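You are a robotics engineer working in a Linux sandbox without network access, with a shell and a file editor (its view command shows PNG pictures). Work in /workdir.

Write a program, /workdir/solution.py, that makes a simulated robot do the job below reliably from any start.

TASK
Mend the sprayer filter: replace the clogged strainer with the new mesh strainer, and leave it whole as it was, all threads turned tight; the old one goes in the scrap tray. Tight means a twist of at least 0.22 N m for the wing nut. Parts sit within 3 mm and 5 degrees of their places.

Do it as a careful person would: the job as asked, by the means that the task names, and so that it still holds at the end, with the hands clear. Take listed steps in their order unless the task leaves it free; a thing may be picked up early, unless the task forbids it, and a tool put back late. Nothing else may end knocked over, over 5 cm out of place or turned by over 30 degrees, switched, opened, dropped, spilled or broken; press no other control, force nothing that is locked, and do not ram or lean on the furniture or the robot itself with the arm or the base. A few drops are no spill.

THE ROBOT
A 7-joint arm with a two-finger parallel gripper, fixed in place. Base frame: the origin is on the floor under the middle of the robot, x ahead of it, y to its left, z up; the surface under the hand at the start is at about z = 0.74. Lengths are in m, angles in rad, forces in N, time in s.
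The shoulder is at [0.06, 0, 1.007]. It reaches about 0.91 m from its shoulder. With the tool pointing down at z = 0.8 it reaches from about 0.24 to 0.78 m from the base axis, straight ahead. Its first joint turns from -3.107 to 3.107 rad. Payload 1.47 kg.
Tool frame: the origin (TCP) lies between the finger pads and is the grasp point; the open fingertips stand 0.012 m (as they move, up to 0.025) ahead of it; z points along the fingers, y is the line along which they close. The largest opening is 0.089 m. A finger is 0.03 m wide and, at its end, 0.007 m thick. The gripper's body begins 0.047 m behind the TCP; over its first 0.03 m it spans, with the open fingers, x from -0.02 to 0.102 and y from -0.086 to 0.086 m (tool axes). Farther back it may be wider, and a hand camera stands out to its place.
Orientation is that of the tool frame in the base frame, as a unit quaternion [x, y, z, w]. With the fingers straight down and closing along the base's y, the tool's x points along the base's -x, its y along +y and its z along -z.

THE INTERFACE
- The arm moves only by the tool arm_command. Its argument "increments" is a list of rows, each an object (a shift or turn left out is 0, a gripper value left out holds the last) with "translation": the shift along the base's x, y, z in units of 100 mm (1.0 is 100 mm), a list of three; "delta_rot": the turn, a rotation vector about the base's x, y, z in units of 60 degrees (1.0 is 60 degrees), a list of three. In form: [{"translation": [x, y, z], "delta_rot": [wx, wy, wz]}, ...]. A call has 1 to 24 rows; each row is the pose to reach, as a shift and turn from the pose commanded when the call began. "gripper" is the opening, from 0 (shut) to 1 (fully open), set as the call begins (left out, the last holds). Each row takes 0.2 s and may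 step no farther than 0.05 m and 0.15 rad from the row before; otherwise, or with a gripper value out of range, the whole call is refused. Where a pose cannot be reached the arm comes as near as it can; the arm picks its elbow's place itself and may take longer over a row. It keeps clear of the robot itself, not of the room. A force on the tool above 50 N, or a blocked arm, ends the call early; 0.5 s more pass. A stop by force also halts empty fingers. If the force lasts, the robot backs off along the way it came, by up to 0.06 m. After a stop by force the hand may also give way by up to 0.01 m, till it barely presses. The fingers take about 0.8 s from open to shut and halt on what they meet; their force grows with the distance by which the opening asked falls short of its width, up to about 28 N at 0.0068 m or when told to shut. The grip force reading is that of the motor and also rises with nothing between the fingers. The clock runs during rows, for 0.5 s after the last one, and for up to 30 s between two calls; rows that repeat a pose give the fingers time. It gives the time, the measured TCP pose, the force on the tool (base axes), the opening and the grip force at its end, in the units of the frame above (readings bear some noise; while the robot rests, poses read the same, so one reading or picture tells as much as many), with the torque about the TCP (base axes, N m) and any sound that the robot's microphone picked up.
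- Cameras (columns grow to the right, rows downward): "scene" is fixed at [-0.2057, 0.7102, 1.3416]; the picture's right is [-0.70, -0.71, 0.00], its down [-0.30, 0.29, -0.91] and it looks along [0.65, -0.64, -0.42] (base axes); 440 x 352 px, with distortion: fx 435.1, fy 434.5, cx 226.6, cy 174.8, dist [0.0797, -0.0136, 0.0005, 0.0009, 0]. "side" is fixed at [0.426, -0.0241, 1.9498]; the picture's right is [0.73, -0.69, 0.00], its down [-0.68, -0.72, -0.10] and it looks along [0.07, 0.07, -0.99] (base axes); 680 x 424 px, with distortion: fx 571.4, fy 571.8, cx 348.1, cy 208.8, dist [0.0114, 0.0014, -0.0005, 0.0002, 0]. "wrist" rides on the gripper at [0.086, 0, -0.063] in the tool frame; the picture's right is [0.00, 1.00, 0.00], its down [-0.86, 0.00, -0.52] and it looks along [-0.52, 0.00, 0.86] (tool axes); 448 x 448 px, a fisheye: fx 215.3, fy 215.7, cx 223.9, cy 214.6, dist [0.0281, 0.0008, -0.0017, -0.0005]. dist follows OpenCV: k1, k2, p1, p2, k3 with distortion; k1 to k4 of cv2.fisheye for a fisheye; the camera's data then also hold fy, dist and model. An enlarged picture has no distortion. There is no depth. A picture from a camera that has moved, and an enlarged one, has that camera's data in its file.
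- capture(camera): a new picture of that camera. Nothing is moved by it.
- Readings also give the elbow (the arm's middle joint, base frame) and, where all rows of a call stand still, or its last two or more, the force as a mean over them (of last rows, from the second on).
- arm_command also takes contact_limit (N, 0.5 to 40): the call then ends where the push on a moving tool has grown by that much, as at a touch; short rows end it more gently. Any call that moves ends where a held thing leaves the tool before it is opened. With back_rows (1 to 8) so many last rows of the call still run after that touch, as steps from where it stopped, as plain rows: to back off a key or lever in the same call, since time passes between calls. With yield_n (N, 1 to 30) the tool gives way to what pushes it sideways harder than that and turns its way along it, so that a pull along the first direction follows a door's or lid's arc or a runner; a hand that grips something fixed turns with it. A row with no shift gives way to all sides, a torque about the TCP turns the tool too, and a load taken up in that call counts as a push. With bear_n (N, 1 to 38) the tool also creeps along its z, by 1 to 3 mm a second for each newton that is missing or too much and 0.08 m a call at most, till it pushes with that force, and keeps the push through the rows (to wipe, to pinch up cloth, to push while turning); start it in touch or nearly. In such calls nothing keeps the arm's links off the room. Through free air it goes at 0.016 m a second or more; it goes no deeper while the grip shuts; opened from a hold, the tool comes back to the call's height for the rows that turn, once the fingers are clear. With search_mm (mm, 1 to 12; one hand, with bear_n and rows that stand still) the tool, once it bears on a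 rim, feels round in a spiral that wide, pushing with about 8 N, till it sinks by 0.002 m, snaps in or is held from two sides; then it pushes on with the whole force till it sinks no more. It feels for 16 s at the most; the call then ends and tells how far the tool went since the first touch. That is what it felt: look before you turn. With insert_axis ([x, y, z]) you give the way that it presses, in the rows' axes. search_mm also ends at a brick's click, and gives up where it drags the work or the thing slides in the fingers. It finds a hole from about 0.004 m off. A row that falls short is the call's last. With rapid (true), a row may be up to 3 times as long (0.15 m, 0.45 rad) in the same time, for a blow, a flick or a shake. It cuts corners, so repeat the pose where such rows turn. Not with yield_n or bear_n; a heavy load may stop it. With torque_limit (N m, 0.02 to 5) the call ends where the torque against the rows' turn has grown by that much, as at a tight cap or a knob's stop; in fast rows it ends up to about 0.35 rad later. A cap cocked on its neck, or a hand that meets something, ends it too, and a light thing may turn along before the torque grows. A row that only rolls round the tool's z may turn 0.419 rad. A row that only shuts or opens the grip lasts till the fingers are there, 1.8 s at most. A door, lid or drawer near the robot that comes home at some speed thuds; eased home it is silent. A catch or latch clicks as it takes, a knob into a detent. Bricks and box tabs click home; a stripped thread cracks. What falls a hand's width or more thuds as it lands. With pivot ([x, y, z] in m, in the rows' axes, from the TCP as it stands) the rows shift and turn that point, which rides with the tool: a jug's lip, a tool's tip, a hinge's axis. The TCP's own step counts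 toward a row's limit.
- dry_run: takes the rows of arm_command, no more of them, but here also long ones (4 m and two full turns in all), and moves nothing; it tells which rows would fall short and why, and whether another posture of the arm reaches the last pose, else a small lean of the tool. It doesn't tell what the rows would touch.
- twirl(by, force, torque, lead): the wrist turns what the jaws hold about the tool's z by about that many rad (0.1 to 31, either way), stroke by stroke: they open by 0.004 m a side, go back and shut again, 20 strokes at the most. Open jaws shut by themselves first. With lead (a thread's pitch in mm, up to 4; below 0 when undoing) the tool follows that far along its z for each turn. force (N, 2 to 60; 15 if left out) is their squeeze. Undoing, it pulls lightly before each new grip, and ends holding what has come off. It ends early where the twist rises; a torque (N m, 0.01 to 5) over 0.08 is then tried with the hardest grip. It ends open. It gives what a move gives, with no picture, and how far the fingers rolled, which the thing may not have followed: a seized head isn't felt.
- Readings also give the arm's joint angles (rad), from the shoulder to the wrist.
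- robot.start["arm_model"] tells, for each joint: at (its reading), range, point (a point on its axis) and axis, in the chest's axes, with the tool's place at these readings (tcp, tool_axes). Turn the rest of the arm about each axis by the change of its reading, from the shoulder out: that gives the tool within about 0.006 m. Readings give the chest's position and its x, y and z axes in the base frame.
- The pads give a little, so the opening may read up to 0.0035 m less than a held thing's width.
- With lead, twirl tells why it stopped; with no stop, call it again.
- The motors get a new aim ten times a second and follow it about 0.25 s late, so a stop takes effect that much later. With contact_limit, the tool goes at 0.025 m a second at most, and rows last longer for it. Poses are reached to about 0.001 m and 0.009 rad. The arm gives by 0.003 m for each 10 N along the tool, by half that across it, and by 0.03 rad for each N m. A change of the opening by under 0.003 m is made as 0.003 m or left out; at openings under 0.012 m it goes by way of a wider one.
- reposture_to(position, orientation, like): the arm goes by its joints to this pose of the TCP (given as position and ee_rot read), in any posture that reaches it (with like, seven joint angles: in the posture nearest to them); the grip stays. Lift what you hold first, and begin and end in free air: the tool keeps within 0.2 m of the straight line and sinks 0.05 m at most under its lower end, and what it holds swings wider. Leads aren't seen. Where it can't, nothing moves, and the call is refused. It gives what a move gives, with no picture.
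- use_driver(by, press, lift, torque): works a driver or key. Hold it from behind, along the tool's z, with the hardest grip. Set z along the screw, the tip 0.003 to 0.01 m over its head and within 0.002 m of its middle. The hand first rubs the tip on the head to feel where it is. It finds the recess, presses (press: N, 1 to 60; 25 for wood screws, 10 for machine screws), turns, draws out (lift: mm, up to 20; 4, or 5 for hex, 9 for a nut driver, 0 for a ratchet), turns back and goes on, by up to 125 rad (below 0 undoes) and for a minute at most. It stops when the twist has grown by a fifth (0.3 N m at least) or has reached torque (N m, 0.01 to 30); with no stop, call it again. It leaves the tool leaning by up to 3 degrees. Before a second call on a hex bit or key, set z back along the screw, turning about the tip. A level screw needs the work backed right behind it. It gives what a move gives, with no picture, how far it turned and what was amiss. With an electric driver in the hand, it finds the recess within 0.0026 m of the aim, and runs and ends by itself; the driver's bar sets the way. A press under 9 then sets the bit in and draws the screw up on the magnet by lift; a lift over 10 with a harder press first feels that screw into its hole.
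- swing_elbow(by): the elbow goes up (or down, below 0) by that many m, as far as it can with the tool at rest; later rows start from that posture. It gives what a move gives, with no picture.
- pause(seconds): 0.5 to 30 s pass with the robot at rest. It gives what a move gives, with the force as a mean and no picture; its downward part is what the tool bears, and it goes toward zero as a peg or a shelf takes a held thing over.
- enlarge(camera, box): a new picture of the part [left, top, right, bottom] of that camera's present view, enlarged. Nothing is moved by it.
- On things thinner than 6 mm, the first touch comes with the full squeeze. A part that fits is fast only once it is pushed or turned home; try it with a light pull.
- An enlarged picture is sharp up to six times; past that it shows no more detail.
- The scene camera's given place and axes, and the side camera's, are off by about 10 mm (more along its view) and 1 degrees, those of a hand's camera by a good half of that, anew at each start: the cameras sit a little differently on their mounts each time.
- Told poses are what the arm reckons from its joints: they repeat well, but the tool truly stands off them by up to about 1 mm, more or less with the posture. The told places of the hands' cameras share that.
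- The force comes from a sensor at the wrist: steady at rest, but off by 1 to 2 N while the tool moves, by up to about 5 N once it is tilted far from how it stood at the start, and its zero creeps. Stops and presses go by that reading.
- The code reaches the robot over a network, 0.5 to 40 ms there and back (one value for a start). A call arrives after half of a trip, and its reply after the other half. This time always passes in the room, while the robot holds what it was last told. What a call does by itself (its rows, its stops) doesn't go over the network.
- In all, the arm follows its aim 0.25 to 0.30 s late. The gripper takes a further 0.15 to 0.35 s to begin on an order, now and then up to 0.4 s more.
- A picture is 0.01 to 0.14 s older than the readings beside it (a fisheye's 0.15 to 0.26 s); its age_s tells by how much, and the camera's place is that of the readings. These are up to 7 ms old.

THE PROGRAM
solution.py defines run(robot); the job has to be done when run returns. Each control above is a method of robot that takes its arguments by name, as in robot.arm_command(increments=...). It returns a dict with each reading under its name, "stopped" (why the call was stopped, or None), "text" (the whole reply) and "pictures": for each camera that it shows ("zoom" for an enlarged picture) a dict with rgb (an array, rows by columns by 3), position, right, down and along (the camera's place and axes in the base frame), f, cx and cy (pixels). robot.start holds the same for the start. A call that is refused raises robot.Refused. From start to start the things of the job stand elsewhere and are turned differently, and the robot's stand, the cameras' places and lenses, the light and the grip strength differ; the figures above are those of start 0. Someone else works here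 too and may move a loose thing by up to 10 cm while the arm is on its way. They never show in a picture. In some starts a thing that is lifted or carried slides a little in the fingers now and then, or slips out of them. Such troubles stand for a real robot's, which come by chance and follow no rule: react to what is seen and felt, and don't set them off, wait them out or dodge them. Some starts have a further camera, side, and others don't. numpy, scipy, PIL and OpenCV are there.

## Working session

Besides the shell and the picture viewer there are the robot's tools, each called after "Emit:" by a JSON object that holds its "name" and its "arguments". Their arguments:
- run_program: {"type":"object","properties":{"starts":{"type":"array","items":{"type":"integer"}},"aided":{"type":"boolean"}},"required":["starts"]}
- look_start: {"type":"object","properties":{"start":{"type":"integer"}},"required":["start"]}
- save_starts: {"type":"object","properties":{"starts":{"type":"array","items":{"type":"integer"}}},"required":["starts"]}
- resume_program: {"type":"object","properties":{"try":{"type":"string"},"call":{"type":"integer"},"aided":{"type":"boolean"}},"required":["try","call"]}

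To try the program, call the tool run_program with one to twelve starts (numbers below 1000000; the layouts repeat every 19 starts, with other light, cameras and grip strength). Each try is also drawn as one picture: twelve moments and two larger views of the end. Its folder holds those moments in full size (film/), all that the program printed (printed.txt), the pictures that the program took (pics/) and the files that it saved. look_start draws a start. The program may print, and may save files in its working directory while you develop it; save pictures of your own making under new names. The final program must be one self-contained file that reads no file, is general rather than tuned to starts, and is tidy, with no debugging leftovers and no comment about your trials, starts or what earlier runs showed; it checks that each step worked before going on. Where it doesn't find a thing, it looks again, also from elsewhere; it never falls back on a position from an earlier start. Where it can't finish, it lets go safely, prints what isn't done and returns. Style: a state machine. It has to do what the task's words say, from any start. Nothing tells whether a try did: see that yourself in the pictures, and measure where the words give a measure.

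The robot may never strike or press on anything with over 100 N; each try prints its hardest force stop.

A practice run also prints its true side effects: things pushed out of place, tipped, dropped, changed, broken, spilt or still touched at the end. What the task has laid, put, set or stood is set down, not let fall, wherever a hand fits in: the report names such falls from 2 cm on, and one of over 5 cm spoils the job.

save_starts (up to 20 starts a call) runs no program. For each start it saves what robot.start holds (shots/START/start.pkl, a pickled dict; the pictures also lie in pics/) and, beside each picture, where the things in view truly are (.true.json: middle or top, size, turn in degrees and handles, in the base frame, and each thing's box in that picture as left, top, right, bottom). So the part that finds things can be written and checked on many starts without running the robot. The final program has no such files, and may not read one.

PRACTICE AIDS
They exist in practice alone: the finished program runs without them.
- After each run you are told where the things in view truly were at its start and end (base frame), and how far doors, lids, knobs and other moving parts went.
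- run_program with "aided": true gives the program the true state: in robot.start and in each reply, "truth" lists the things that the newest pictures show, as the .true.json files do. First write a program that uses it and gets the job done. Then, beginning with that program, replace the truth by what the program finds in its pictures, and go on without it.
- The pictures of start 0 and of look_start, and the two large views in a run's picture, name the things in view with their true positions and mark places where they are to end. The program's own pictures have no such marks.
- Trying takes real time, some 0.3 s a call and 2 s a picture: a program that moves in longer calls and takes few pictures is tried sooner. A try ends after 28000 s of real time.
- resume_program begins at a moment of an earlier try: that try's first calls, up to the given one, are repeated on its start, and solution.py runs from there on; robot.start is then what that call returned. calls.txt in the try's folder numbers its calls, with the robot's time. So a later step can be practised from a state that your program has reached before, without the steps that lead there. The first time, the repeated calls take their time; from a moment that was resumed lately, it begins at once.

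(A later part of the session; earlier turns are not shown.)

```bash
cd /workdir && cat src/35_search.py src/40_arm.py src/50_bench.py
```

```text
# ---------------------------------------------------------------- searching for things

SEEN = 0.4
PADS = np.array([0, 0, 0.018])


def thinned(*columns, count=70):
    picks = np.unique(np.linspace(0, len(columns[0]) - 1, count).astype(int)) if len(columns[0]) else []
    return [column[picks] for column in columns]


def grid(xs, ys, zs):
    return np.array([(x, y, z) for x in xs for y in ys for z in zs], float)


def colour_match(shape, pose, view, shifts=np.zeros((1, 3)), covers=()):
    """For each shift: how many of the shape's painted points show their colour, and how many show at all."""
    points, colours = shape.skin(pose, view.camera.p, covers)
    pixels = view.project(pose(points) + shifts[:, None])
    rows, columns = view.cells(pixels)
    seen = view.unobstructed[rows, columns] & view.inside(pixels)
    matches = np.zeros(len(shifts))
    for colour in set(colours):
        matches += (view.colours[colour][rows, columns] & seen & (colours == colour)).sum(axis=1)
    return matches, seen.sum(axis=1)


def colour_share(shape, pose, views, covers=()):
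    """How much of the shape's paint shows its colour; a half if next to none of it is in sight."""
    matches, seen = np.sum([colour_match(shape, pose, view, covers=covers) for view in views], axis=0)
    return float((matches[0] + 1.5) / (seen[0] + 3))


def likeness(shape, pose, view, shifts):
    """A quick score, by edges and colour, of the shape standing at each shift from the pose."""
    points, tangents = thinned(*shape.outline(pose, view.camera.p))
    _, normals = view.edge_pixels(pose(points), tangents @ pose.R.T)
    directions = np.rint(np.arctan2(normals[:, 1], normals[:, 0]) / (math.pi / 8)).astype(int) % 8
    pixels = view.project(pose(points) + shifts[:, None])
    rows, columns = view.cells(pixels)
    seen = view.unobstructed[rows, columns] & view.inside(pixels)
    edges = np.where(seen, view.edge_maps[directions, rows, columns], 0.15).mean(axis=1)
    matches, seen = colour_match(shape, pose, view, shifts)
    return edges * (0.25 + (matches + 2) / (seen + 5))


def likeliest(shape, poses, views, shifts, count):
    """The best few of the poses, each at its best shift."""
    ranked = []
    for pose in poses:
        scores = sum(likeness(shape, pose, view, shifts) for view in views)
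        ranked.append((scores.max(), pose.shifted(shifts[scores.argmax()])))
    return [pose for _, pose in sorted(ranked, key=lambda entry: -entry[0])[:count]]


def blobs(view, colour, area, z):
    """The middles, at height z, of the patches of a colour that are about as large as the given area."""
    mask = cv2.morphologyEx(view.colours[colour].astype(np.uint8), cv2.MORPH_CLOSE, np.ones((3, 3), np.uint8))
    _, _, sizes, centres = cv2.connectedComponentsWithStats(mask)
    for size, centre in zip(sizes[1:, cv2.CC_STAT_AREA], centres[1:]):
        point = view.ground(centre, z)
        expected = area * (view.focal[0] / np.linalg.norm(point - view.camera.p)) ** 2
        if max(4, 0.12 * expected) < size < 6 * expected:
            yield point, centre


class Kind:
    """A sort of thing: its shape, the ways it can rest, and the colour patches that give it away.

    patches are the middles of those patches (mm, own frame), area their size (mm²), period the turn about
    its own axis after which it looks the same (0 for round things), and tilts those it can rest at (degrees).
    """

    def __init__(self, name, shape, colour, patches, area, period, tilts=(0,)):
        self.name, self.shape, self.colour, self.period = name, shape, colour, period
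        self.patches, self.area = np.array(patches) * MM, area * MM ** 2
        self.tilts = np.radians(tilts)
        self.height = shape.corners[:, 2].max()
        self.middle = UP * self.height / 2
        self.size = np.ptp(shape.corners, axis=0).max()

    def resting(self, rotation, level):
        """The pose so turned, with its middle over the origin and its lowest corner at the level."""
        return Pose([*-(rotation @ self.middle)[:2], level - (self.shape.corners @ rotation[2]).min()], rotation)

    def nearest_tilt(self, pose):
        return self.tilts[np.abs(self.tilts - pose.tilt).argmin()]

    def settled(self, pose, tilt, level):
        """The pose rocked to a tilt and set on a level."""
        rotation = righting(pose.R[:, 2], tilt) @ pose.R
        return Pose([*pose.p[:2], self.resting(rotation, level).p[2]], rotation)

    def attitudes(self):
        step = 0.13 if self.size > 0.11 else 0.22
        for tilt in self.tilts:
            span = 2 * math.pi if math.sin(tilt) > 0.1 else self.period
            yield from (about_z(yaw) @ about_x(tilt) for yaw in np.arange(0, span + 1e-6, step))


def guesses(kind, view, centre, level):
    """The likeliest resting poses of a thing that has one of its patches at a pixel."""
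    reach = np.linspace(-1, 1, 9) * min(0.2 * kind.size, 1.3 * math.sqrt(kind.area))
    rests = [kind.resting(rotation, level) for rotation in kind.attitudes()]
    poses = [rest.shifted(view.ground(centre, patch[2]) - patch) for rest in rests for patch in rest(kind.patches)]
    return likeliest(kind.shape, poses, [view], grid(reach, reach, [0]), 4)


def spins(kind, pose, span):
    """The pose turned about its own axis by up to span, unless the thing is round or the fingers square it."""
    angles = np.arange(-span, span + 0.01, 0.125) if kind.shape is NUT else [0]
    return [pose @ Pose(R=about_z(angle)) for angle in angles]


def aligned(kind, pose, view, span):
    """The likeliest of those turns, within a few millimetres of the pose."""
    steps = np.array([-2, 0, 2]) * MM
    coarse = view.coarse(pose(kind.middle), 2 * MM)
    turned, = likeliest(kind.shape, spins(kind, pose, span), [coarse], grid(steps, steps, steps), 1)
    return Pose(pose.p, turned.R)


def share_in_sight(shape, pose, views, covers):
    """How much of a shape's outline is not behind the covers."""
    visible, whole = (sum(len(shape.outline(pose, view.camera.p, hiding)[0]) for view in views) for hiding in (covers, ()))
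    return visible / max(whole, 1)


def rated(fit, shape, views, covers=()):
    """The fit with a quality that also counts its colour, and how much of it there is to be seen."""
    colour = min(1.0, 0.2 + colour_share(shape, fit.pose, views, covers) / 0.7)
    fit.quality = fit.support * colour * min(1.0, 2 * share_in_sight(shape, fit.pose, views, covers))
    return fit


def refine(kind, pose, views, error=0.0, loose=False, covers=()):
    """Fits a thing from a guess, turning it about its middle. A loose fit frees its height and tilt too."""
    turns = 0.15 if kind.period or abs(pose.R[2, 2]) < 0.95 else 0.0
    freedom = [0.006, 0.006, 0.004 if loose else 0.0004, *[0.15 if loose else 0.0] * 2, turns]
    reaches = views[0].reaches(pose(kind.middle), error) if error else (6, 3, 2)
    fit = fit_shape(kind.shape, pose, views, freedom, reaches, covers=covers, pivot=kind.middle)
    return rated(fit, kind.shape, views, covers)


def best_of(fits):
    return max(filter(None, fits), key=lambda fit: fit.quality, default=None)


def search(kind, views, level, near, within, plausible=lambda middle: True, covers=()):
    """The best fit of a thing resting at a level with a plausible middle; the nearest patches are tried first."""
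    patches = [(np.linalg.norm((point - near)[:2]), point, view, centre) for view in views
               for point, centre in blobs(view, kind.colour, kind.area, level + kind.patches[:, 2].mean())]
    patches = sorted((patch for patch in patches if patch[0] < within and plausible(patch[1])), key=lambda patch: patch[0])
    best = None
    for _, _, view, centre in patches[:20]:
        fits = [refine(kind, pose, views, covers=covers) for pose in guesses(kind, view, centre, level)]
        best = best_of([best, *(fit for fit in fits if plausible(fit.pose(kind.middle)))])
        if best and best.quality > 0.5:
            break
    return best if best and best.quality > 0.33 else None


def examine(kind, pose, views, covers):
    """Settles from close-ups how a thing rests that is known to be about at a pose."""
    middle = pose(kind.middle)
    level = pose(kind.shape.corners)[:, 2].min()
    rests = [kind.resting(rotation, level).shifted(middle * [1, 1, 0]) for rotation in kind.attitudes()]
    steps = np.linspace(-9, 9, 7) * MM
    coarse = [view.coarse(middle, 2.5 * MM) for view in views]
    poses = [pose, *likeliest(kind.shape, rests, coarse, grid(steps, steps, steps[1::2] / 1.5), 5)]
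    return best_of(refine(kind, guess, views, 4 * MM, True, covers) for guess in poses)


def in_hand(kind, hold, view):
    """Fits a held part (tool frame) where it should be, or else wherever it has slid or swung to."""
    swung = [Pose(PADS, about_y(pitch)) @ pose.shifted(-PADS)
             for pose in spins(kind, hold, 0.5)[::2] for pitch in np.linspace(-0.6, 0.6, 15)]
    shifts = grid(np.arange(-12, 13, 2), [0], np.arange(-6, 37, 2)) * MM
    poses = [aligned(kind, hold, view, 0.5), *likeliest(kind.shape, swung, [view.coarse(PADS, 2 * MM)], shifts, 5)]
    freedom = [0.004, 0.0003, 0.004, 0.005, 0.08, 0.1 if kind.shape is NUT else 0]
    reaches = view.reaches(PADS, 3 * MM)
    firm, *others = (rated(fit_shape(kind.shape, pose, [view], freedom, reaches, pivot=pose.inverse()(PADS)),
                           kind.shape, [view]) for pose in poses)
    moved = best_of(others)
    return moved if moved.quality > firm.quality + 0.06 else firm
# ---------------------------------------------------------------- the arm

SHOULDER = np.array([0.06, 0.0, 1.007])
FULL_OPENING = 0.0888
FINGERS_DOWN = np.diag([1.0, -1.0, -1.0])
WRIST_RANGE = 2.8


def azimuth(point):
    return math.atan2(point[1] - SHOULDER[1], point[0] - SHOULDER[0])


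def radius_of(points):
    return np.linalg.norm((np.asarray(points) - SHOULDER)[..., :2], axis=-1)


def at_polar(radius, angle, z):
    return np.array([SHOULDER[0] + radius * math.cos(angle), SHOULDER[1] + radius * math.sin(angle), z])


def tool_pose(position, heading, pitch=0.0, roll=0.0):
    """Fingers down, the camera's side toward heading; a positive pitch raises the camera's side."""
    return Pose(position, about_z(heading) @ FINGERS_DOWN @ about_y(pitch) @ about_x(roll))


def swing_of(tool):
    """How far the wrist is rolled from the middle of its range."""
    return wrap(tool.yaw - azimuth(tool.p))


def lean_of(tool):
    return math.pi - tool.tilt


def in_reach(tool, spare=0.012):
    """Whether the arm gets its wrist to where this tool pose needs it."""
    axis = tool.R[:, 2]
    offset = tool.p - 0.247 * axis - SHOULDER
    along = offset @ axis
    span = math.hypot(along, np.linalg.norm(offset - along * axis) - 0.076)
    return 0.24 < span < 0.649 - spare and radius_of(tool.p) > 0.24 and abs(swing_of(tool)) <= WRIST_RANGE


def arc(start, goal):
    """Tool poses from start to goal, round the shoulder and within the wrist's range."""
    def coordinates(tool):
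        _, pitch, roll = Rotation.from_matrix(tool.R @ FINGERS_DOWN).as_euler("ZYX")
        return np.array([radius_of(tool.p), azimuth(tool.p), tool.p[2], swing_of(tool), -pitch, roll])

    first, last = coordinates(start), coordinates(goal)
    change = last - first
    length = math.hypot(change[0], change[1] * max(first[0], last[0]), change[2])
    count = math.ceil(max(length / 0.035, (abs(change[1] + change[3]) + np.abs(change[4:]).sum()) / 0.14, 1))
    return [tool_pose(at_polar(*c[:3]), c[1] + c[3], c[4], c[5]) for c in np.linspace(first, last, count + 1)[1:]]


def line(start, goal, step=0.035):
    """Tool poses along the straight way from start to goal."""
    change = np.concatenate([goal.p - start.p, Rotation.from_matrix(goal.R @ start.R.T).as_rotvec()])
    count = math.ceil(max(np.linalg.norm(change[:3]) / step, np.linalg.norm(change[3:]) / 0.145, 1))
    return [start.nudged(change * k / count) for k in range(1, count + 1)]


def rows_for(start, poses):
    return [{"translation": ((pose.p - start.p) / 0.1).tolist(),
             "delta_rot": (Rotation.from_matrix(pose.R @ start.R.T).as_rotvec() / (math.pi / 3)).tolist()}
            for pose in poses]


class Slipped(Exception):
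    """The held part has left the fingers."""


class Arm:
    """The robot's calls in terms of poses.

    aim is the commanded tool pose, pose the measured one, and load the width of what is being carried.
    """

    def __init__(self, robot):
        self.robot = robot
        self.calibration = Calibration()
        self.load = None
        self.note(robot.start)
        self.aim = self.pose
        self.lens = robot.start["pictures"].get("wrist") or robot.capture(camera="wrist")["pictures"]["wrist"]
        axes = Rotation.from_matrix(np.column_stack([self.lens[key] for key in ("right", "down", "along")]))
        self.eye = self.pose.inverse() @ Pose(self.lens["position"], axes.as_matrix())

    def note(self, reply):
        self.pose = Pose(reply["position"], Rotation.from_quat(reply["ee_rot"]).as_matrix())
        self.force = np.array(reply.get("mean force", reply["force"]), float)
        self.torque = np.array(reply["torque"], float)
        self.width = reply["grip_width"]
        self.stopped = reply.get("stopped") or next((key for key in reply if key.startswith("out of reach")), None)
        self.resting = False
        if self.stopped:
            self.aim = self.pose
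        if self.load and (self.width < self.load - 5 * MM or "left" in (self.stopped or "")):
            self.load = None
            raise Slipped

    def follow(self, poses, **options):
        """Goes through the poses; tells whether it got to the last without a stop."""
        for first in range(0, len(poses), 21):
            batch = poses[first:first + 21]
            rows = rows_for(self.aim, batch)
            self.aim = batch[-1]
            self.note(self.robot.arm_command(increments=rows, **options))
            if self.stopped:
                return False
        return True

    def move(self, goal, step=0.035, **options):
        return self.follow(line(self.aim, goal, step), **options)

    def shift(self, shift, step=0.035, **options):
        return self.move(self.aim.shifted(shift), step, **options)

    def roll(self, angle, rise=0.0, step=0.395, **options):
        """Rolls the upright tool about its axis, anticlockwise from above, by less than a full turn."""
        count = math.ceil(abs(angle) / step)
        rows = [{"translation": [0, 0, rise * k / count / 0.1], "delta_rot": [0, 0, angle * k / count / (math.pi / 3)]}
                for k in range(1, count + 1)]
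        self.aim = self.aim.nudged(np.array([0, 0, rise, 0, 0, angle]))
        self.note(self.robot.arm_command(increments=rows, **options))
        return not self.stopped

    def settle(self, goal):
        """Goes to a goal in free air, and takes out any drift between the aim and the measured pose."""
        if apart(self.aim, goal, 0.2 * MM, 0.003):
            self.move(goal)
        if not self.stopped and apart(self.pose, goal, 1.3 * MM, 0.013):
            self.aim = self.pose
            self.move(goal)

    def grip(self, opening):
        self.load = None
        self.follow([self.aim], gripper=float(np.clip(opening / FULL_OPENING, 0, 1)))

    def rest(self):
        if not self.resting:
            self.note(self.robot.pause(seconds=0.5))
            self.resting = True

    def unwind(self, goal):
        """Goes to a pose in free air by the joints, into the posture with the elbow up."""
        like = [azimuth(goal.p), -0.2, 0.0, 1.6, 0.0, 1.8, -swing_of(goal)]
        quaternion = Rotation.from_matrix(goal.R).as_quat().tolist()
        reply = self.robot.reposture_to(position=goal.p.tolist(), orientation=quaternion, like=like)
        self.aim = goal
        self.note(reply)

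    def view(self, picture):
        fingers = finger_shape(round(self.width, 3)), self.pose
        return View(picture, self.pose @ self.eye, self.calibration, [fingers])

    def photo(self):
        self.rest()
        return self.view(self.robot.capture(camera="wrist")["pictures"]["wrist"])

    def close_up(self, points, margin=1.25):
        """An enlarged picture of the given points."""
        self.rest()
        wide = self.view(self.lens)
        pixels = wide.project(points)
        low, high = pixels.min(axis=0), pixels.max(axis=0)
        half = np.clip((high - low).max() / 2 * margin, 38, 125)
        centre = np.clip((low + high) / 2, half + 20, wide.size - half - 20)
        box = [int(v) for v in (*(centre - half), *(centre + half))]
        return self.view(self.robot.enlarge(camera="wrist", box=box)["pictures"]["zoom"])
# ---------------------------------------------------------------- room on the bench


def hand_points(opening, leaning=False):
    """Points along the edges of the whole hand in the tool frame; a leaning hand brings the wrist low too."""
    shapes = [finger_shape(round(opening, 3)), HAND_BODY, *[WRIST_JOINTS] * leaning]
    return np.vstack([points for shape in shapes for points in (shape.corners, shape.points[::2])])


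def disc(radius):
    return cv2.getStructuringElement(cv2.MORPH_ELLIPSE, (2 * radius + 1, 2 * radius + 1))


class Bench:
    """A map of the table: where it is bare, and how high whatever else stands on it may reach."""

    CELL, COUNT = 6 * MM, 220
    MARGINS = (0, 1, 2, 3, 4, 6, 8)
    OVERHANG, HEADROOM = 0.07, 0.125

    def __init__(self, centre, views, known):
        """Carves away the space through which the table shows; the known (shape, pose) are left out."""
        self.level = centre[2]
        self.origin = centre[:2] - self.CELL * self.COUNT / 2
        steps = np.arange(self.COUNT) * self.CELL
        self.spots = self.origin + np.stack(np.meshgrid(steps, steps, indexing="ij"), axis=-1)
        heights = self.level + np.arange(0, 0.29, 0.012)
        filled = np.ones((len(heights), self.COUNT, self.COUNT), bool)
        sightings = np.zeros((self.COUNT, self.COUNT), int)
        for view in views:
            free = self.free_depth(view, known)
            sightings += self.seen_through(view, free, np.dstack([self.spots, np.full(sightings.shape, self.level)]))
            layers, rows, columns = np.nonzero(filled)
            points = np.column_stack([self.spots[rows, columns], heights[layers]])
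            filled[layers, rows, columns] = ~self.seen_through(view, free, points)
        labels, _ = ndimage.label(ndimage.binary_opening(sightings >= 2, iterations=2))
        self.bare = labels == np.bincount(labels[labels > 0]).argmax()
        self.top = cv2.fillConvexPoly(np.zeros(self.bare.shape, np.uint8),
                                      cv2.convexHull(cv2.findNonZero(self.bare.astype(np.uint8))), 1) > 0
        self.inland = ndimage.distance_transform_edt(self.top) * self.CELL
        grounded = ndimage.binary_opening(filled[0] & (self.inland > 0.03))
        beside = ndimage.distance_transform_edt(~grounded) * self.CELL < self.OVERHANG
        standing = ndimage.binary_opening(filled.any(axis=0) & beside)
        tops = (filled * heights[:, None, None]).max(axis=0) + 0.012
        self.fixed = np.where(standing, tops, np.where(self.bare, 0, self.level + 0.01)).astype(np.float32)

    @staticmethod
    def free_depth(view, known):
        depth = np.where(ndimage.binary_opening(view.colours["wood"], np.ones((3, 3))), np.inf, 0)
        for shape, pose in known:
            far = np.linalg.norm(pose(shape.corners) - view.camera.p, axis=1).max() + 0.015
            patch = view.silhouette(shape, pose, 4) & view.unobstructed
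            depth[patch] = np.maximum(depth[patch], far)
        return depth

    @staticmethod
    def seen_through(view, free, points):
        pixels = view.project(points)
        return view.inside(pixels) & (np.linalg.norm(points - view.camera.p, axis=-1) < free[view.cells(pixels)])

    def cells(self, points):
        whole = np.clip(np.rint((np.asarray(points)[..., :2] - self.origin) / self.CELL), 0, self.COUNT - 1).astype(int)
        return whole[..., 0], whole[..., 1]

    def relief(self, things):
        """The heights of everything with the given (shape, pose) added, spread by each of the margins."""
        heights = self.fixed.copy()
        for shape, pose in things:
            for solid in shape.solids:
                corners = pose(solid.corners)
                outline = cv2.convexHull(np.column_stack(self.cells(corners)[::-1]).astype(np.int32))
                heights = np.maximum(heights, cv2.fillConvexPoly(np.zeros_like(heights), outline, corners[:, 2].max()))
        return np.array([cv2.dilate(heights, disc(margin)) for margin in self.MARGINS])

    def clearance(self, relief, points):
        """How far the nearest of each set of points keeps from the relief; below zero if it dips in."""
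        rows, columns = self.cells(points)
        gaps = points[..., 2] - relief[:, rows, columns]
        margins = np.reshape(self.MARGINS, (-1, *[1] * rows.ndim)) * self.CELL
        return np.minimum(gaps, margins).max(axis=0).min(axis=-1)

    def route(self, relief, start, goal, points):
        """Tool poses from start to goal that lift the given points (tool frame) over everything between."""
        way = [start, *arc(start, goal)]
        floor = np.maximum(relief[3], self.level)
        rises = [max(0, (floor[self.cells(tool(points))] - tool(points)[:, 2]).max() + 0.018) for tool in way]
        cruise = max(tool.p[2] + rise for tool, rise in zip(way, rises))
        if np.linalg.norm((goal.p - start.p)[:2]) > 0.03:
            cruise = max(cruise, self.level + self.HEADROOM - (points @ goal.R[2]).min())
        lifted = [tool.shifted(UP * (cruise - tool.p[2])) for tool in way]
        for number, tool in enumerate(way):
            while lifted[number].p[2] > tool.p[2] and not in_reach(lifted[number], spare=0.004):
                lifted[number] = lifted[number].shifted(-0.004 * UP)
        poses = line(start, lifted[0])
        for tool in [lifted[0], *lifted[1:], lifted[-1]]:
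            poses += line(poses[-1], tool, 0.045)
        return poses + line(poses[-1], goal)
```

```bash
cd /workdir && cat src/30_view.py; cat dev/log.py dev/drop.py dev/ev.sh dev/show.sh dev/pic.py
```

```text
# ---------------------------------------------------------------- pictures and edge fitting


class Calibration:
    """The hand camera's true pose in its told frame, and the table's colour as it sees it."""

    def __init__(self):
        self.mount = Pose()
        self.wood = np.zeros(3)


class View:
    """One picture, its camera's told pose, and the (shape, pose) that may stand in front of things."""

    def __init__(self, picture, told, calibration, covers=()):
        self.rgb = np.asarray(picture["rgb"], np.float32)
        self.size = np.array(self.rgb.shape[1::-1])
        self.told, self.calibration = told, calibration
        self.focal = np.array([picture["f"], picture.get("fy", picture["f"])], float)
        self.centre = np.array([picture["cx"], picture["cy"]], float)
        self.fisheye = picture["dist"] if picture.get("model") == "fisheye" else None
        self.covers = list(covers)
        self.tones = cv2.GaussianBlur(16 * np.sqrt(self.rgb + 4), (0, 0), 0.7)

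    @property
    def camera(self):
        return self.told @ self.calibration.mount

    def seen_from(self, frame):
        """The same picture with its camera and covers told in another frame."""
        view = copy.copy(self)
        view.told = frame.inverse() @ self.told
        view.covers = [(shape, frame.inverse() @ pose) for shape, pose in self.covers]
        return view

    def coarse(self, point, step):
        """The picture shrunk, if need be, till so many metres at a point are three pixels."""
        scale = 3 * np.linalg.norm(point - self.camera.p) / (step * self.focal[0])
        if self.fisheye is not None or scale >= 1:
            return self
        rgb = cv2.resize(self.rgb, None, fx=scale, fy=scale, interpolation=cv2.INTER_AREA)
        picture = dict(zip(("f", "fy", "cx", "cy"), scale * np.array([*self.focal, *self.centre])), rgb=rgb)
        return View(picture, self.told, self.calibration, self.covers)

    def reaches(self, point, error):
        """Shrinking search widths (pixels) for edges that may be off by so many metres at a point."""
        widest = max(5.0, error * self.focal[0] / np.linalg.norm(point - self.camera.p))
        return [round(reach) for reach in np.geomspace(widest, 3, 4)]

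    def project(self, points, mount=None):
        local = (self.told @ (mount or self.calibration.mount)).inverse()(points)
        if self.fisheye is None:
            flat = local[..., :2] / np.maximum(local[..., 2:], 1e-3)
        else:
            aside = np.hypot(local[..., 0], local[..., 1])[..., None] + 1e-9
            angle = np.minimum(np.arctan2(aside, local[..., 2:]), 1.5)
            flat = local[..., :2] / aside * angle * np.polyval([*self.fisheye[::-1], 1], angle ** 2)
        return flat * self.focal + self.centre - 0.5

    def ground(self, pixel, z):
        """Where a pixel's ray comes down to height z; far off if it does not."""
        flat = (np.asarray(pixel) + 0.5 - self.centre) / self.focal
        if self.fisheye is not None:
            bent = angle = np.linalg.norm(flat)
            for _ in range(4):
                angle = bent / np.polyval([*self.fisheye[::-1], 1], angle ** 2)
            flat = unit(flat) * math.tan(min(angle, 1.5))
        ray = self.camera.R @ [*flat, 1.0]
        return self.camera.p + ray * (z - self.camera.p[2]) / min(ray[2], -1e-3)

    def inside(self, pixels, margin=0):
        inside = ((pixels >= margin) & (pixels <= self.size - 1 - margin)).all(axis=-1)
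        if self.fisheye is not None:
            inside &= np.linalg.norm((pixels - self.centre) / self.focal, axis=-1) < 1.11
        return inside

    def cells(self, pixels):
        """Row and column indices of the nearest pixels."""
        whole = np.clip(np.rint(pixels), 0, self.size - 1).astype(int)
        return whole[..., 1], whole[..., 0]

    def silhouette(self, shape, pose, grow=0):
        mask = np.zeros(self.rgb.shape[:2], np.uint8)
        for solid in shape.solids:
            corners = np.clip(self.project(pose(solid.corners)), -3000, 3000)
            cv2.fillConvexPoly(mask, cv2.convexHull(np.rint(corners).astype(np.int32)), 1)
        return cv2.dilate(mask, np.ones((2 * grow + 1, 2 * grow + 1), np.uint8)) > 0

    def unobstructed(self):
        columns, rows = np.meshgrid(*(np.arange(n) for n in self.size))
        mask = self.inside(np.dstack([columns, rows]), 1)
        for shape, pose in self.covers:
            mask &= ~self.silhouette(shape, pose, 3)
        return mask

    def chroma(self):
        """Red against green, blue against green, and brightness, all as logarithms."""
        red, green, blue = np.log(cv2.GaussianBlur(self.rgb, (0, 0), 0.9) + 6).transpose(2, 0, 1)
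        return np.dstack([red - green, blue - green, (red + green + blue) / 3])

    def colours(self):
        """Masks of the colours that matter. They are judged against the table's, which undoes any cast."""
        red, blue, light = (self.chroma - self.calibration.wood).transpose(2, 0, 1)
        warm, purple = (red - blue) / 2, red + blue
        grey = (warm < -0.09) & (np.abs(purple) < 0.12)
        masks = {"wood": (warm > -0.095) & (warm < 0.17) & (purple > -0.04) & (purple < 0.08) & (light > -1.1),
                 "green": (red < -0.15) & (purple < -0.12) & (blue > -0.3),
                 "red": (red > 0.22) & (blue > 0.0),
                 "blue": (blue > 0.28) & (red < -0.1),
                 "brass": (blue < -0.25) & (purple < -0.22) & (red > -0.22),
                 "black": (grey & (light < -0.2)) | ((light < -1.25) & (np.abs(purple) < 0.2)),
                 "steel": grey & (light > -0.45),
                 "beige": (warm < -0.035) & (warm > -0.2) & (purple < -0.02) & (purple > -0.14) & (light > -0.7)}
        return {name: mask & self.unobstructed for name, mask in masks.items()}

    def edge_maps(self):
        """For eight directions of the normal: how surely an edge runs within two pixels."""
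        across, down = (cv2.Sobel(self.tones, cv2.CV_32F, *order) / 8 for order in ((1, 0), (0, 1)))
        slopes = np.array([np.linalg.norm(across * math.cos(a) + down * math.sin(a), axis=2)
                           for a in np.arange(8) * math.pi / 8])
        sure = trust(slopes) * (slopes / (slopes.max(axis=0) + 1e-6)) ** 4
        return np.array([cv2.blur(cv2.dilate(layer, np.ones((3, 3), np.uint8)), (3, 3)) for layer in sure])

    def edge_pixels(self, points, tangents, mount=None):
        """Pixels of edge points, and the edges' normals in the picture."""
        pixels = self.project(points, mount)
        along = unit(self.project(points + 1e-4 * tangents, mount) - pixels)
        return pixels, along[:, ::-1] * [-1, 1]

    def steps(self, pixels, normals, reach, keep=4):
        """Offsets and strengths of the strongest colour steps across each edge, within reach pixels."""
        offsets = np.arange(-reach - 1, reach + 1.25, 0.5)
        profile = 0
        for aside in (-1.5, 0, 1.5):
            spots = (pixels + aside * normals[:, ::-1] * [1, -1])[:, None] + offsets[:, None] * normals[:, None]
            profile = profile + cv2.remap(self.tones, spots.astype(np.float32), None, cv2.INTER_LINEAR,
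                                          borderMode=cv2.BORDER_REPLICATE) / 3
        slope = np.linalg.norm(2 * ndimage.gaussian_filter1d(profile, 1.2, axis=1, order=1), axis=2)
        before, here, after = slope[:, :-2], slope[:, 1:-1], slope[:, 2:]
        peaks = np.where((here > before) & (here >= after), here, 0)
        exact = offsets[1:-1] + 0.25 * (before - after) / np.minimum(before - 2 * here + after, -1e-6)
        best = np.argsort(-peaks, axis=1)[:, :keep]
        strength = np.take_along_axis(peaks, best, axis=1)
        return np.where(strength > 0, np.take_along_axis(exact, best, axis=1), 0), strength


def trust(strength):
    """How surely a colour step of this strength is an edge and not grain."""
    return strength ** 3 / (strength ** 3 + 5.0 ** 3)


def table_colour(view, centre):
    """The median chroma of the warm-coloured table round a point."""
    reach = np.linspace(-0.3, 0.3, 60)
    pixels = view.project(centre + np.array([(x, y, 0) for x in reach for y in reach]))
    cells = view.cells(pixels[view.inside(pixels)])
    samples = view.chroma[cells][view.unobstructed[cells]]
    red, blue = samples[:, 0], samples[:, 1]
    warm = samples[(red - blue > 0.27) & (np.abs(red + blue) < 0.2)]
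    return np.median(warm if len(warm) > 0.15 * len(samples) else samples, axis=0)


class Fit:
    """A fitted pose, the camera's mount, and the share of the shape's outline that the pictures bear out."""

    def __init__(self, pose, mount, support):
        self.pose, self.mount, self.support = pose, mount, support
        self.quality = support


def fit_shape(shape, pose, views, freedom, reaches=(10, 5, 3), mount_freedom=None, covers=(), pivot=np.zeros(3)):
    """Moves the shape till its edges lie on the pictures' edges.

    freedom holds the likely errors of the pose: three shifts and three turns about the pivot (own frame).
    With mount_freedom the camera's mount is fitted too.
    """
    scale = np.array([*freedom, *(np.zeros(6) if mount_freedom is None else mount_freedom)], float)
    free = np.flatnonzero(scale > 0)
    mount0 = views[0].calibration.mount

    def unpack(x):
        step = np.zeros(12)
        step[free] = x * scale[free]
        return (pose @ Pose(pivot)).nudged(step[:6]) @ Pose(-pivot), mount0.nudged(step[6:])

    x, support = np.zeros(len(free)), 0.0
    for reach in reaches:
        here, mount = unpack(x)
        rows, offsets, strengths = [], [], []
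        nearby = [unpack(x + 0.01 * row) for row in np.eye(len(x))]
        for view in views:
            points, tangents = shape.outline(here, (view.told @ mount).p, [*view.covers, *covers])
            pixels, normals = view.edge_pixels(here(points), tangents @ here.R.T, mount)
            seen = view.inside(pixels, 3)
            if seen.sum() < 5:
                continue
            points, pixels, normals = points[seen], pixels[seen], normals[seen]
            columns = [((view.project(there(points), other) - pixels) * normals).sum(axis=1) / 0.01
                       for there, other in nearby]
            offset, strength = view.steps(pixels, normals, reach)
            rows.append(np.column_stack(columns))
            offsets.append(offset)
            strengths.append(strength)
        if not rows:
            return Fit(here, mount, 0.0)
        rows, offsets, strengths = np.vstack(rows), np.vstack(offsets), np.vstack(strengths)
        sure = trust(strengths)
        merit = sure * np.sqrt(strengths / (strengths.max(axis=1, keepdims=True) + 1e-9))
        step = np.zeros(len(x))
        for blur in np.geomspace(reach / 2, max(0.7, reach / 6), 8):
            misses = offsets - (rows @ step)[:, None]
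            weights = merit * np.exp(-0.5 * (misses / blur) ** 2)
            weights /= weights.sum(axis=1, keepdims=True) + 0.25
            weights /= 6 * blur ** 2
            normal = rows.T @ (rows * weights.sum(axis=1)[:, None]) + np.eye(len(x))
            step += np.linalg.solve(normal, rows.T @ (weights * misses).sum(axis=1) - x - step)
        x += step
        misses = offsets - (rows @ step)[:, None]
        support = float((sure * np.exp(-0.5 * (misses / 1.5) ** 2)).max(axis=1).mean())
    return Fit(*unpack(x), support)
import time
np.set_printoptions(precision=1,suppress=True,linewidth=200)
def _P(P):
    return "(%.1f %.1f %.1f y%.1f t%.1f)"%(*(P.p*1000),math.degrees(P.yaw),math.degrees(P.tilt if P.tilt<2.6 else math.pi-P.tilt))
class _Spy:
    def __init__(s,r): s.r=r; s.start=r.start; s.Refused=r.Refused; s.n=0; s.truth=None
    def __getattr__(s,name):
        def f(**kw):
            o=getattr(s.r,name)(**kw); s.n+=1
            if o.get('truth'): s.truth=o['truth']
            if name in('capture','enlarge'): print('   #%d %s'%(s.n,name)); return o
            if 'position' in o:
                P=Pose(o['position'],Rotation.from_quat(o['ee_rot']).as_matrix())
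                ex={k:(round(v,3) if isinstance(v,float) else v) for k,v in kw.items() if k not in('increments','position','orientation','like')}
                odd=[k for k in o if k.startswith('out of') or 'sound' in k or 'hear' in k]
                print('   #%d t%.0f %s%s %s'%(s.n,o['t'],name[:5],len(kw.get('increments',[])) or '',_P(P)),'F',np.array(o.get('mean force',o['force'])),'Tz',o['torque'][2],'w%.1f'%(o['grip_width']*1000),ex or '',(o['stopped'] or '')[:150],[(k,o[k]) for k in odd] or '')
            return o
        return f
_fit=fit_shape
def fit_shape(shape,pose,views,freedom,*a,**k):
    f=_fit(shape,pose,views,freedom,*a,**k)
    if shape is CLOSED_FILTER and len(views)>1: print('  FILTER',_P(f.pose),'sup %.2f'%f.support,'mount',f.mount.p*1000,np.degrees(Rotation.from_matrix(f.mount.R).as_rotvec()))
    return f
_SPY=[None]
def _truth(name):
    key={'wing nut':'nut','clamp bar':'bar','stopper':'stopper','housing':'housing','scrap tray':'tray'}.get(name,name)
    return [(np.array(t.get('centre',t.get('top')))*1000,t.get('yaw'),t.get('tilt')) for t in (_SPY[0].truth or []) if key in t['name']]
def _F(k,f): return f and '%s mid %s q %.2f sup %.2f'%(_P(f.pose),f.pose(k.middle)*1000,f.quality,f.support)
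_examine=examine
def examine(kind,*a,**k):
    t=time.time(); f=_examine(kind,*a,**k); print('  EXAMINE',kind.name,_F(kind,f),'TRUE',_truth(kind.name),'%.0fs'%(time.time()-t)); return f
_in_hand=in_hand
def in_hand(kind,hold,view):
    f=_in_hand(kind,hold,view)
    print('  HOLD',kind.name,'d',(f.pose(hold.inverse()(PADS))-PADS)*1000,'rot',np.degrees(Rotation.from_matrix(f.pose.R@hold.R.T).as_rotvec()),'q %.2f'%f.quality); return f
def _wrap(cls,name,show):
    old=getattr(cls,name)
    def new(self,*a,**k): return show(self,lambda:old(self,*a,**k),*a,**k)
    setattr(cls,name,new)
def _state(n):
    def show(self,go):
        if n!='CHOOSE': print('STATE',n,self.part.kind.name if self.part else '','#%d'%self.arm.robot.n)
        return go()
    return show
for _s in State:
    if _s is not State.DONE: _wrap(Job,_s.name.lower(),_state(_s.name))
_refine=refine; _last=[]
def refine(*a,**k):
    _last.append(_refine(*a,**k)); return _last[-1]
def _sight(self,go,part):
    b=part.pose; _last.clear()
    try: go()
    finally: print('  SIGHT',part.kind.name,'seated' if part.seated else 'loose',_P(part.pose),'d(tool)',(_last[0].pose.p-b.p)@self.arm.pose.R*1000,'q %.2f %.2f'%(_last[0].quality,_last[1].quality),'LOST'*bool(part.lost))
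_wrap(Job,'sight',_sight)
def _locate(self,go,thing,*a):
    t=time.time(); f=go(); print('  LOCATE',thing.kind.name,'lost'*bool(thing.lost),_F(thing.kind,f),'TRUE',_truth(thing.kind.name),'%.0fs'%(time.time()-t)); return f
_wrap(Scene,'locate',_locate)
def _after(self,go,state,trouble):
    print('  TROUBLE',state.name,type(trouble).__name__,trouble,self.part and self.part.kind.name,'#%d'%self.arm.robot.n); return go()
_wrap(Job,'after',_after)
def _grasp(self,go,part,to_stand):
    t=go()
    if not part.upright or not part.seated and part.pose.tilt>0.001: print('  GRASP',part.kind.name,_P(t),'room %.0f'%(1000*self.room(self.bench.relief(self.shapes(without=part)),part,t)))
    return t
_wrap(Scene,'grasp',_grasp)
def _hold(self,go):
    r=go()
    if r: print('  SHIFTED',self.part.kind.name,'#%d'%self.arm.robot.n)
    return r
_wrap(Job,'check_hold',_hold)
def _touch(self,go,point,*a,**k):
    r=go(); print('  TOUCH %.1f'%(r*1000)); return r
_wrap(Job,'touch',_touch)
def _map(self,go):
    r=go(); b=self.scene.bench; H=b.relief(self.scene.shapes())[0]
    im=cv2.applyColorMap(np.clip((H-0.74)/0.3*255,0,255).astype(np.uint8),cv2.COLORMAP_JET); im[H==0]=130
    cv2.imwrite('map.png',cv2.resize(im[::-1,::-1],None,fx=2,fy=2,interpolation=cv2.INTER_NEAREST)); return r
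_wrap(Job,'map',_map)
import builtins,traceback
_LOG=open('log.txt','w')
def print(*a,**k):
    builtins.print(*a,file=_LOG,flush=True)
    if str(a[0]).startswith(('Not done','The filter')): builtins.print(*a)
def run(robot):
    _SPY[0]=_Spy(robot); Job(_SPY[0]).run()
# practice only: lets parts fall on purpose
_rng=np.random.default_rng()
_JOB=[None]; _plan={'left':None,'n':collections.Counter()}
DROP_KINDS=None; DROP_CHANCE=0.5; DROP_MAX=2; DROP_TILT=0.0; DROP_RANGE=(0.02,0.2)
def _lift(self,go,*a):
    _JOB[0]=self; k=self.part
    _plan['left']=None
    if (DROP_KINDS is None or k.kind.name in DROP_KINDS) and _plan['n'][k]<DROP_MAX and _rng.random()<DROP_CHANCE and lean_of(self.arm.pose)<0.3:
        _plan['left']=_rng.uniform(*DROP_RANGE)
    return go()
_wrap(Job,'lift',_lift)
def _follow(self,go,poses,**options):
    if not self.load or _plan['left'] is None or 'contact_limit' in options or not poses: return go()
    last=self.aim
    for i,p in enumerate(poses):
        _plan['left']-=np.linalg.norm(p.p-last.p); last=p
        if _plan['left']<0: break
    else: return go()
    _plan['left']=None; job=_JOB[0]; _plan['n'][job.part]+=1
    self.follow(poses[:i+1],**options)
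    here=self.aim
    if DROP_TILT and not np.linalg.norm((here.p-job.scene.base.p)[:2])<0.09 and (here@job.hold).p[2]>0.78:
        self.move(here@Pose(R=about_y(_rng.uniform(0.5,1)*DROP_TILT)))
    print('  DROP',job.part.kind.name,_P(self.pose@job.hold),'#%d'%self.robot.n)
    self.grip(self.width+0.012); self.move(here.shifted(0.03*UP)); self.grip(0)
    raise Slipped
_wrap(Arm,'follow',_follow)
#!/bin/bash
# events of runs
for d in "$@"; do echo "== $d"; grep -h "TROUBLE\|SHIFTED\|LOCATE\|EXAMINE\|LOST\|DROP\|Not done\|The filter\|Error" /workdir/runs/$d/log.txt | sed 's/array//g; s/  */ /g; s/\[ /[/g' | cut -c1-${W:-170}; grep -A8 Traceback /workdir/runs/$d/printed.txt | tail -4; done
#!/bin/bash
# show.sh run from to
awk -v a=$2 -v b=$3 '{ if (match($0,/^   #[0-9]+/)) n=substr($0,5,RLENGTH-4)+0; if (n>=a && n<=b) print }' /workdir/runs/$1/log.txt | sed "s/^   //; s/arm_c/m/; s/stopped in row/STOP/; s/: the torque grew.*/ tq/; s/: the force on the tool changed.*/ touch/; s/'//g; s/  */ /g; s/contact_limit/cl/; s/torque_limit/tl/; s/gripper/g/" | grep -v "pause\|enlarge" | cut -c1-${4:-130}
import sys,glob,re
def pics(run):
    """log line index -> picture file, for capture/enlarge calls"""
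    d=f'/workdir/runs/{run}/'; L=open(d+'log.txt').read().split('\n')
    Z=sorted(glob.glob(d+'pics/*zoom.png'),key=lambda f:int(f.split('/')[-1].split('_')[0])); W=sorted(glob.glob(d+'pics/*wrist.png'),key=lambda f:int(f.split('/')[-1].split('_')[0]))[1:]
    out=[]; z=w=0; last=None
    for x in L:
        if re.match(r'   #\d+ enlarge',x): last=Z[z]; z+=1
        if re.match(r'   #\d+ capture',x): last=W[w]; w+=1
        out.append((x,last))
    return out
if __name__=='__main__':
    for run in sys.argv[2:]:
        print(*[f for x,f in pics(run) if re.search(sys.argv[1],x)])
```

```bash
cd /workdir && dev/show.sh 025_start4 528 600 170 | tail -75; ls runs/025_start4 runs/025_start4/film
```

```text
#542 t938 m19 (503.1 -9.6 1050.0 y-1.1 t0.1) F [ 0.2 -0.6 0.7] Tz 0.0 w0.0 
#545 t943 m19 (502.9 -9.6 1050.1 y-121.5 t0.0) F [ 0. -0.6 0.3] Tz 0.0 w0.0 
 EXAMINE stopper (505.1 0.6 757.5 y-13.4 t115.5) mid [502.8 -10.4 752.1] q 0.67 sup 0.67 TRUE [(array([503., -10., 753.]), 2.0, 116)] 1s
 LOCATE mesh strainer None TRUE [(array([964., 302., 14.]), 77.0, 90)] 0s
STATE PICK stopper #547
 GRASP stopper (503.4 -7.7 767.9 y78.1 t0.0) room 2
#548 t951 m21 (503.2 -8.1 1049.9 y30.4 t0.2) F [ 0.5 -0.9 0.7] Tz 0.0 w48.3 {g: 0.541} 
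#549 t954 m12 (502.9 -8.1 880.5 y77.9 t0.2) F [-0.2 -1. 0.3] Tz 0.0 w48.3 {g: 0.541} 
#550 t957 m2 (503.2 -8.4 813.3 y77.9 t0.1) F [ 0.1 -0.7 0.3] Tz 0.0 w48.3 {cl: 8, g: 0.541} 
 SIGHT stopper loose (504.4 0.5 758.5 y-11.3 t117.0) d(tool) [-0.2 -0.7 0.4] q 0.59 0.63 
 GRASP stopper (503.0 -7.8 767.9 y80.2 t0.0) room 6
#553 t959 m1 (503.2 -8.3 813.5 y80.2 t0.1) F [ 0.5 -1. 0.5] Tz 0.0 w48.3 
#554 t962 m12 (502.6 -8.3 767.7 y80.2 t0.1) F [ 0. -0.7 0.2] Tz 0.0 w48.3 {cl: 5} 
#555 t964 m1 (502.5 -8.3 767.5 y80.2 t0.1) F [ 0.2 -0.5 0.9] Tz 0.0 w29.7 {g: 0.0} 
#556 t965 m3 (502.7 -7.9 787.8 y80.2 t0.1) F [ 0.4 -0.8 0.3] Tz 0.0 w29.7 
 HOLD stopper d [ 0.3 -0.3 -0.2] rot [-0.1 -3. -0. ] q 0.50
STATE PARK stopper #558
#559 t972 m21 (399.1 400.5 964.8 y36.2 t0.2) F [ 0.3 -1. 0.4] Tz -0.01 w29.7 
#560 t974 m5 (351.9 450.1 903.7 y29.9 t0.2) F [ 0.1 -0.5 0.1] Tz 0.0 w29.7 
#561 t978 m3 (351.7 450.6 812.6 y29.9 t0.2) F [ 0.1 -0.6 0.4] Tz 0.0 w29.7 {cl: 8} 
 HOLD stopper d [ 0.2 -0.3 -0.2] rot [-0.2 -2.3 -0. ] q 0.50
#564 t981 m8 (351.6 450.0 773.4 y29.9 t0.2) F [ 0.3 -0.6 0.4] Tz 0.0 w29.7 {cl: 4} 
#565 t983 m15 (351.6 450.1 767.4 y29.9 t0.2) F [ 0.3 -0.6 0.7] Tz 0.0 w29.7 {cl: 2.5} STOP 8 touch
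#566 t985 m1 (351.5 450.1 767.4 y29.9 t0.2) F [ 0.5 -0.3 0.3] Tz 0.0 w43.2 {g: 0.492} 
#567 t986 m4 (352.5 449.6 813.7 y29.9 t0.1) F [ 0.3 -0.7 0.2] Tz 0.0 w43.2 
STATE PICK stopper #567
 GRASP stopper (344.0 445.8 770.6 y29.9 t130.2) room 24
#568 t989 m12 (316.2 429.8 892.3 y29.7 t130.1) F [ 0.4 -0.7 0.1] Tz 0.06 w48.3 {g: 0.541} 
#569 t994 m3 (316.8 429.7 797.2 y29.8 t130.0) F [ 0.1 -0.3 0.6] Tz 0.03 w48.3 {cl: 8, g: 0.541} 
 SIGHT stopper loose (359.2 454.9 758.5 y-61.0 t117.0) d(tool) [ 0.5 -0.3 -0.4] q 0.50 0.67 
 GRASP stopper (343.8 446.2 770.6 y29.3 t130.2) room 24
#572 t995 m1 (316.6 430.0 797.5 y29.1 t130.1) F [ 0.5 -0.6 0.4] Tz 0.07 w48.3 
#573 t998 m11 (344.4 446.0 770.2 y29.1 t130.1) F [-0.2 -0.5 0.7] Tz 0.03 w48.3 {cl: 5} 
#574 t1000 m1 (344.3 446.2 770.6 y29.3 t130.0) F [ 0.2 -0.7 0.4] Tz 0.07 w29.7 {g: 0.0} 
#575 t1001 m3 (343.6 446.0 790.5 y29.3 t130.0) F [ 0.4 -0.5 0.1] Tz 0.05 w29.7 
 HOLD stopper d [-1.7 -0.1 0.5] rot [-0.1 -1.6 -0. ] q 0.56
STATE PARK stopper #577
#578 t1008 m21 (318.6 390.3 894.0 y124.2 t12.7) F [ 0. -0.6 0.3] Tz -0.02 w29.7 
#579 t1011 m11 (302.8 358.7 893.3 y179.9 t9.1) F [ 0.1 -0.7 0.2] Tz 0.02 w29.7 
#580 t1015 m3 (302.7 359.1 813.9 y179.9 t8.9) F [ 0.3 -0.5 0.4] Tz 0.0 w29.7 {cl: 8} 
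 HOLD stopper d [-1. -0.2 0.8] rot [-0. -1.4 0. ] q 0.59
#583 t1018 m8 (302.7 359.1 774.4 y179.9 t8.9) F [ 0.3 -0.5 0. ] Tz 0.0 w29.7 {cl: 4} 
#584 t1020 m15 (302.3 359.1 769.2 y179.9 t8.9) F [ 0.2 -0.6 1.1] Tz 0.01 w29.7 {cl: 2.5} STOP 6 touch
#585 t1021 m1 (302.3 359.1 769.2 y179.9 t8.9) F [ 0.3 -0.7 0.7] Tz 0.01 w43.2 {g: 0.492} 
#586 t1022 m4 (296.3 359.1 810.6 y179.9 t8.9) F [ 0.1 -0.4 0.2] Tz 0.0 w43.2 
STATE PICK stopper #586
 GRASP stopper (320.6 359.1 769.7 y179.8 t130.2) room 17
#587 t1025 m13 (341.3 359.4 892.8 y180.0 t144.1) F [ 0.6 -0.5 0.1] Tz -0.04 w48.3 {g: 0.541} [(out of reach, approached as far as the arm can, row 11 (row 11: joint 6 at 
#588 t1027 m5 (338.9 358.4 908.3 y-179.8 t144.3) F [ 0.4 -0.9 0.3] Tz -0.08 w48.3 [(out of reach, approached as far as the arm can, row 3 (row 3: joint 5, 6 at its end (1
 TROUBLE PICK Surprise stopper #588
STATE SEEK stopper #588
#589 t1027 m14 (338.0 357.9 916.9 y179.7 t144.5) F [ 0.1 -0.4 0.6] Tz -0.04 w48.3 [(out of reach, approached as far as the arm can, row 1 (row 1: joint 5, 6 at its end (1
#590 t1028 m5 (336.1 357.0 923.8 y-180.0 t144.7) F [ 0.1 -0.7 0.5] Tz -0.06 w48.3 [(out of reach, approached as far as the arm can, row 2 (row 2: joint 5, 6 at its end (1
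 TROUBLE SEEK Surprise stopper #590
STATE SEEK stopper #590
#591 t1029 m13 (334.4 356.4 933.5 y-179.9 t144.8) F [-0.2 -0.1 0.9] Tz -0.02 w48.3 [(out of reach, approached as far as the arm can, row 1 (row 1: joint 5, 6 at its end (
#592 t1030 m5 (333.5 355.0 940.9 y-179.6 t144.9) F [ 0.2 -0.8 0. ] Tz -0.08 w48.3 [(out of reach, approached as far as the arm can, row 2 (row 2: joint 5, 6 at its end (1
 TROUBLE SEEK Surprise stopper #592
STATE SEEK stopper #592
#593 t1031 m13 (331.7 354.0 948.7 y179.9 t145.0) F [ 0.2 -0.5 0.5] Tz -0.05 w48.3 [(out of reach, approached as far as the arm can, row 1 (row 1: joint 5, 6 at its end (1
#594 t1032 m5 (330.6 352.8 955.7 y-179.8 t145.2) F [ 0.2 -0.6 0.3] Tz -0.05 w48.3 [(out of reach, approached as far as the arm can, row 2 (row 2: joint 5, 6 at its end (1
 TROUBLE SEEK Surprise stopper #594
STATE SEEK stopper #594
#595 t1033 m12 (329.4 352.5 960.2 y-179.8 t145.2) F [ 0.1 -0.5 0.2] Tz -0.04 w48.3 [(out of reach, approached as far as the arm can, row 1 (row 1: joint 5, 6 at its end (
#596 t1034 m4 (328.5 352.0 964.6 y179.8 t145.9) F [ 0.1 -0.6 0.4] Tz -0.05 w48.3 [(out of reach, approached as far as the arm can, row 1 (row 1: joint 5, 6 at its end (1 
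 TROUBLE SEEK Surprise stopper #596
STATE SEEK stopper #596
#597 t1034 m12 (326.3 351.0 972.7 y-179.9 t146.2) F [-0.2 -0.7 0.2] Tz -0.07 w48.3 [(out of reach, approached as far as the arm can, row 1 (row 1: joint 5, 6 at its end (
#598 t1035 m4 (325.6 350.3 977.2 y-179.9 t146.2) F [-0.1 -0.9 0.3] Tz -0.09 w48.3 [(out of reach, approached as far as the arm can, row 1 (row 1: joint 5, 6 at its end (1
 TROUBLE SEEK Surprise stopper #598
STATE SEEK stopper #598
#599 t1036 m12 (324.6 350.1 981.2 y-179.9 t146.2) F [ 0.3 -0.4 0.7] Tz -0.04 w48.3 [(out of reach, approached as far as the arm can, row 1 (row 1: joint 5, 6 at its end (
#600 t1037 m4 (324.1 348.9 985.4 y-179.9 t146.2) F [ 0.4 -0.4 0.3] Tz -0.04 w48.3 [(out of reach, approached as far as the arm can, row 1 (row 1: joint 5, 6 at its end (1
 TROUBLE SEEK Surprise stopper #600
STATE SEEK stopper #600
runs/025_start4:
calls.txt
film
film.png
log.txt
map.png
pics
printed.txt
solution.py

runs/025_start4/film:
00_0s.png
01_43s.png
02_79s.png
03_123s.png
04_178s.png
05_251s.png
06_354s.png
07_488s.png
08_671s.png
09_791s.png
10_927s.png
11_1068s.png
```

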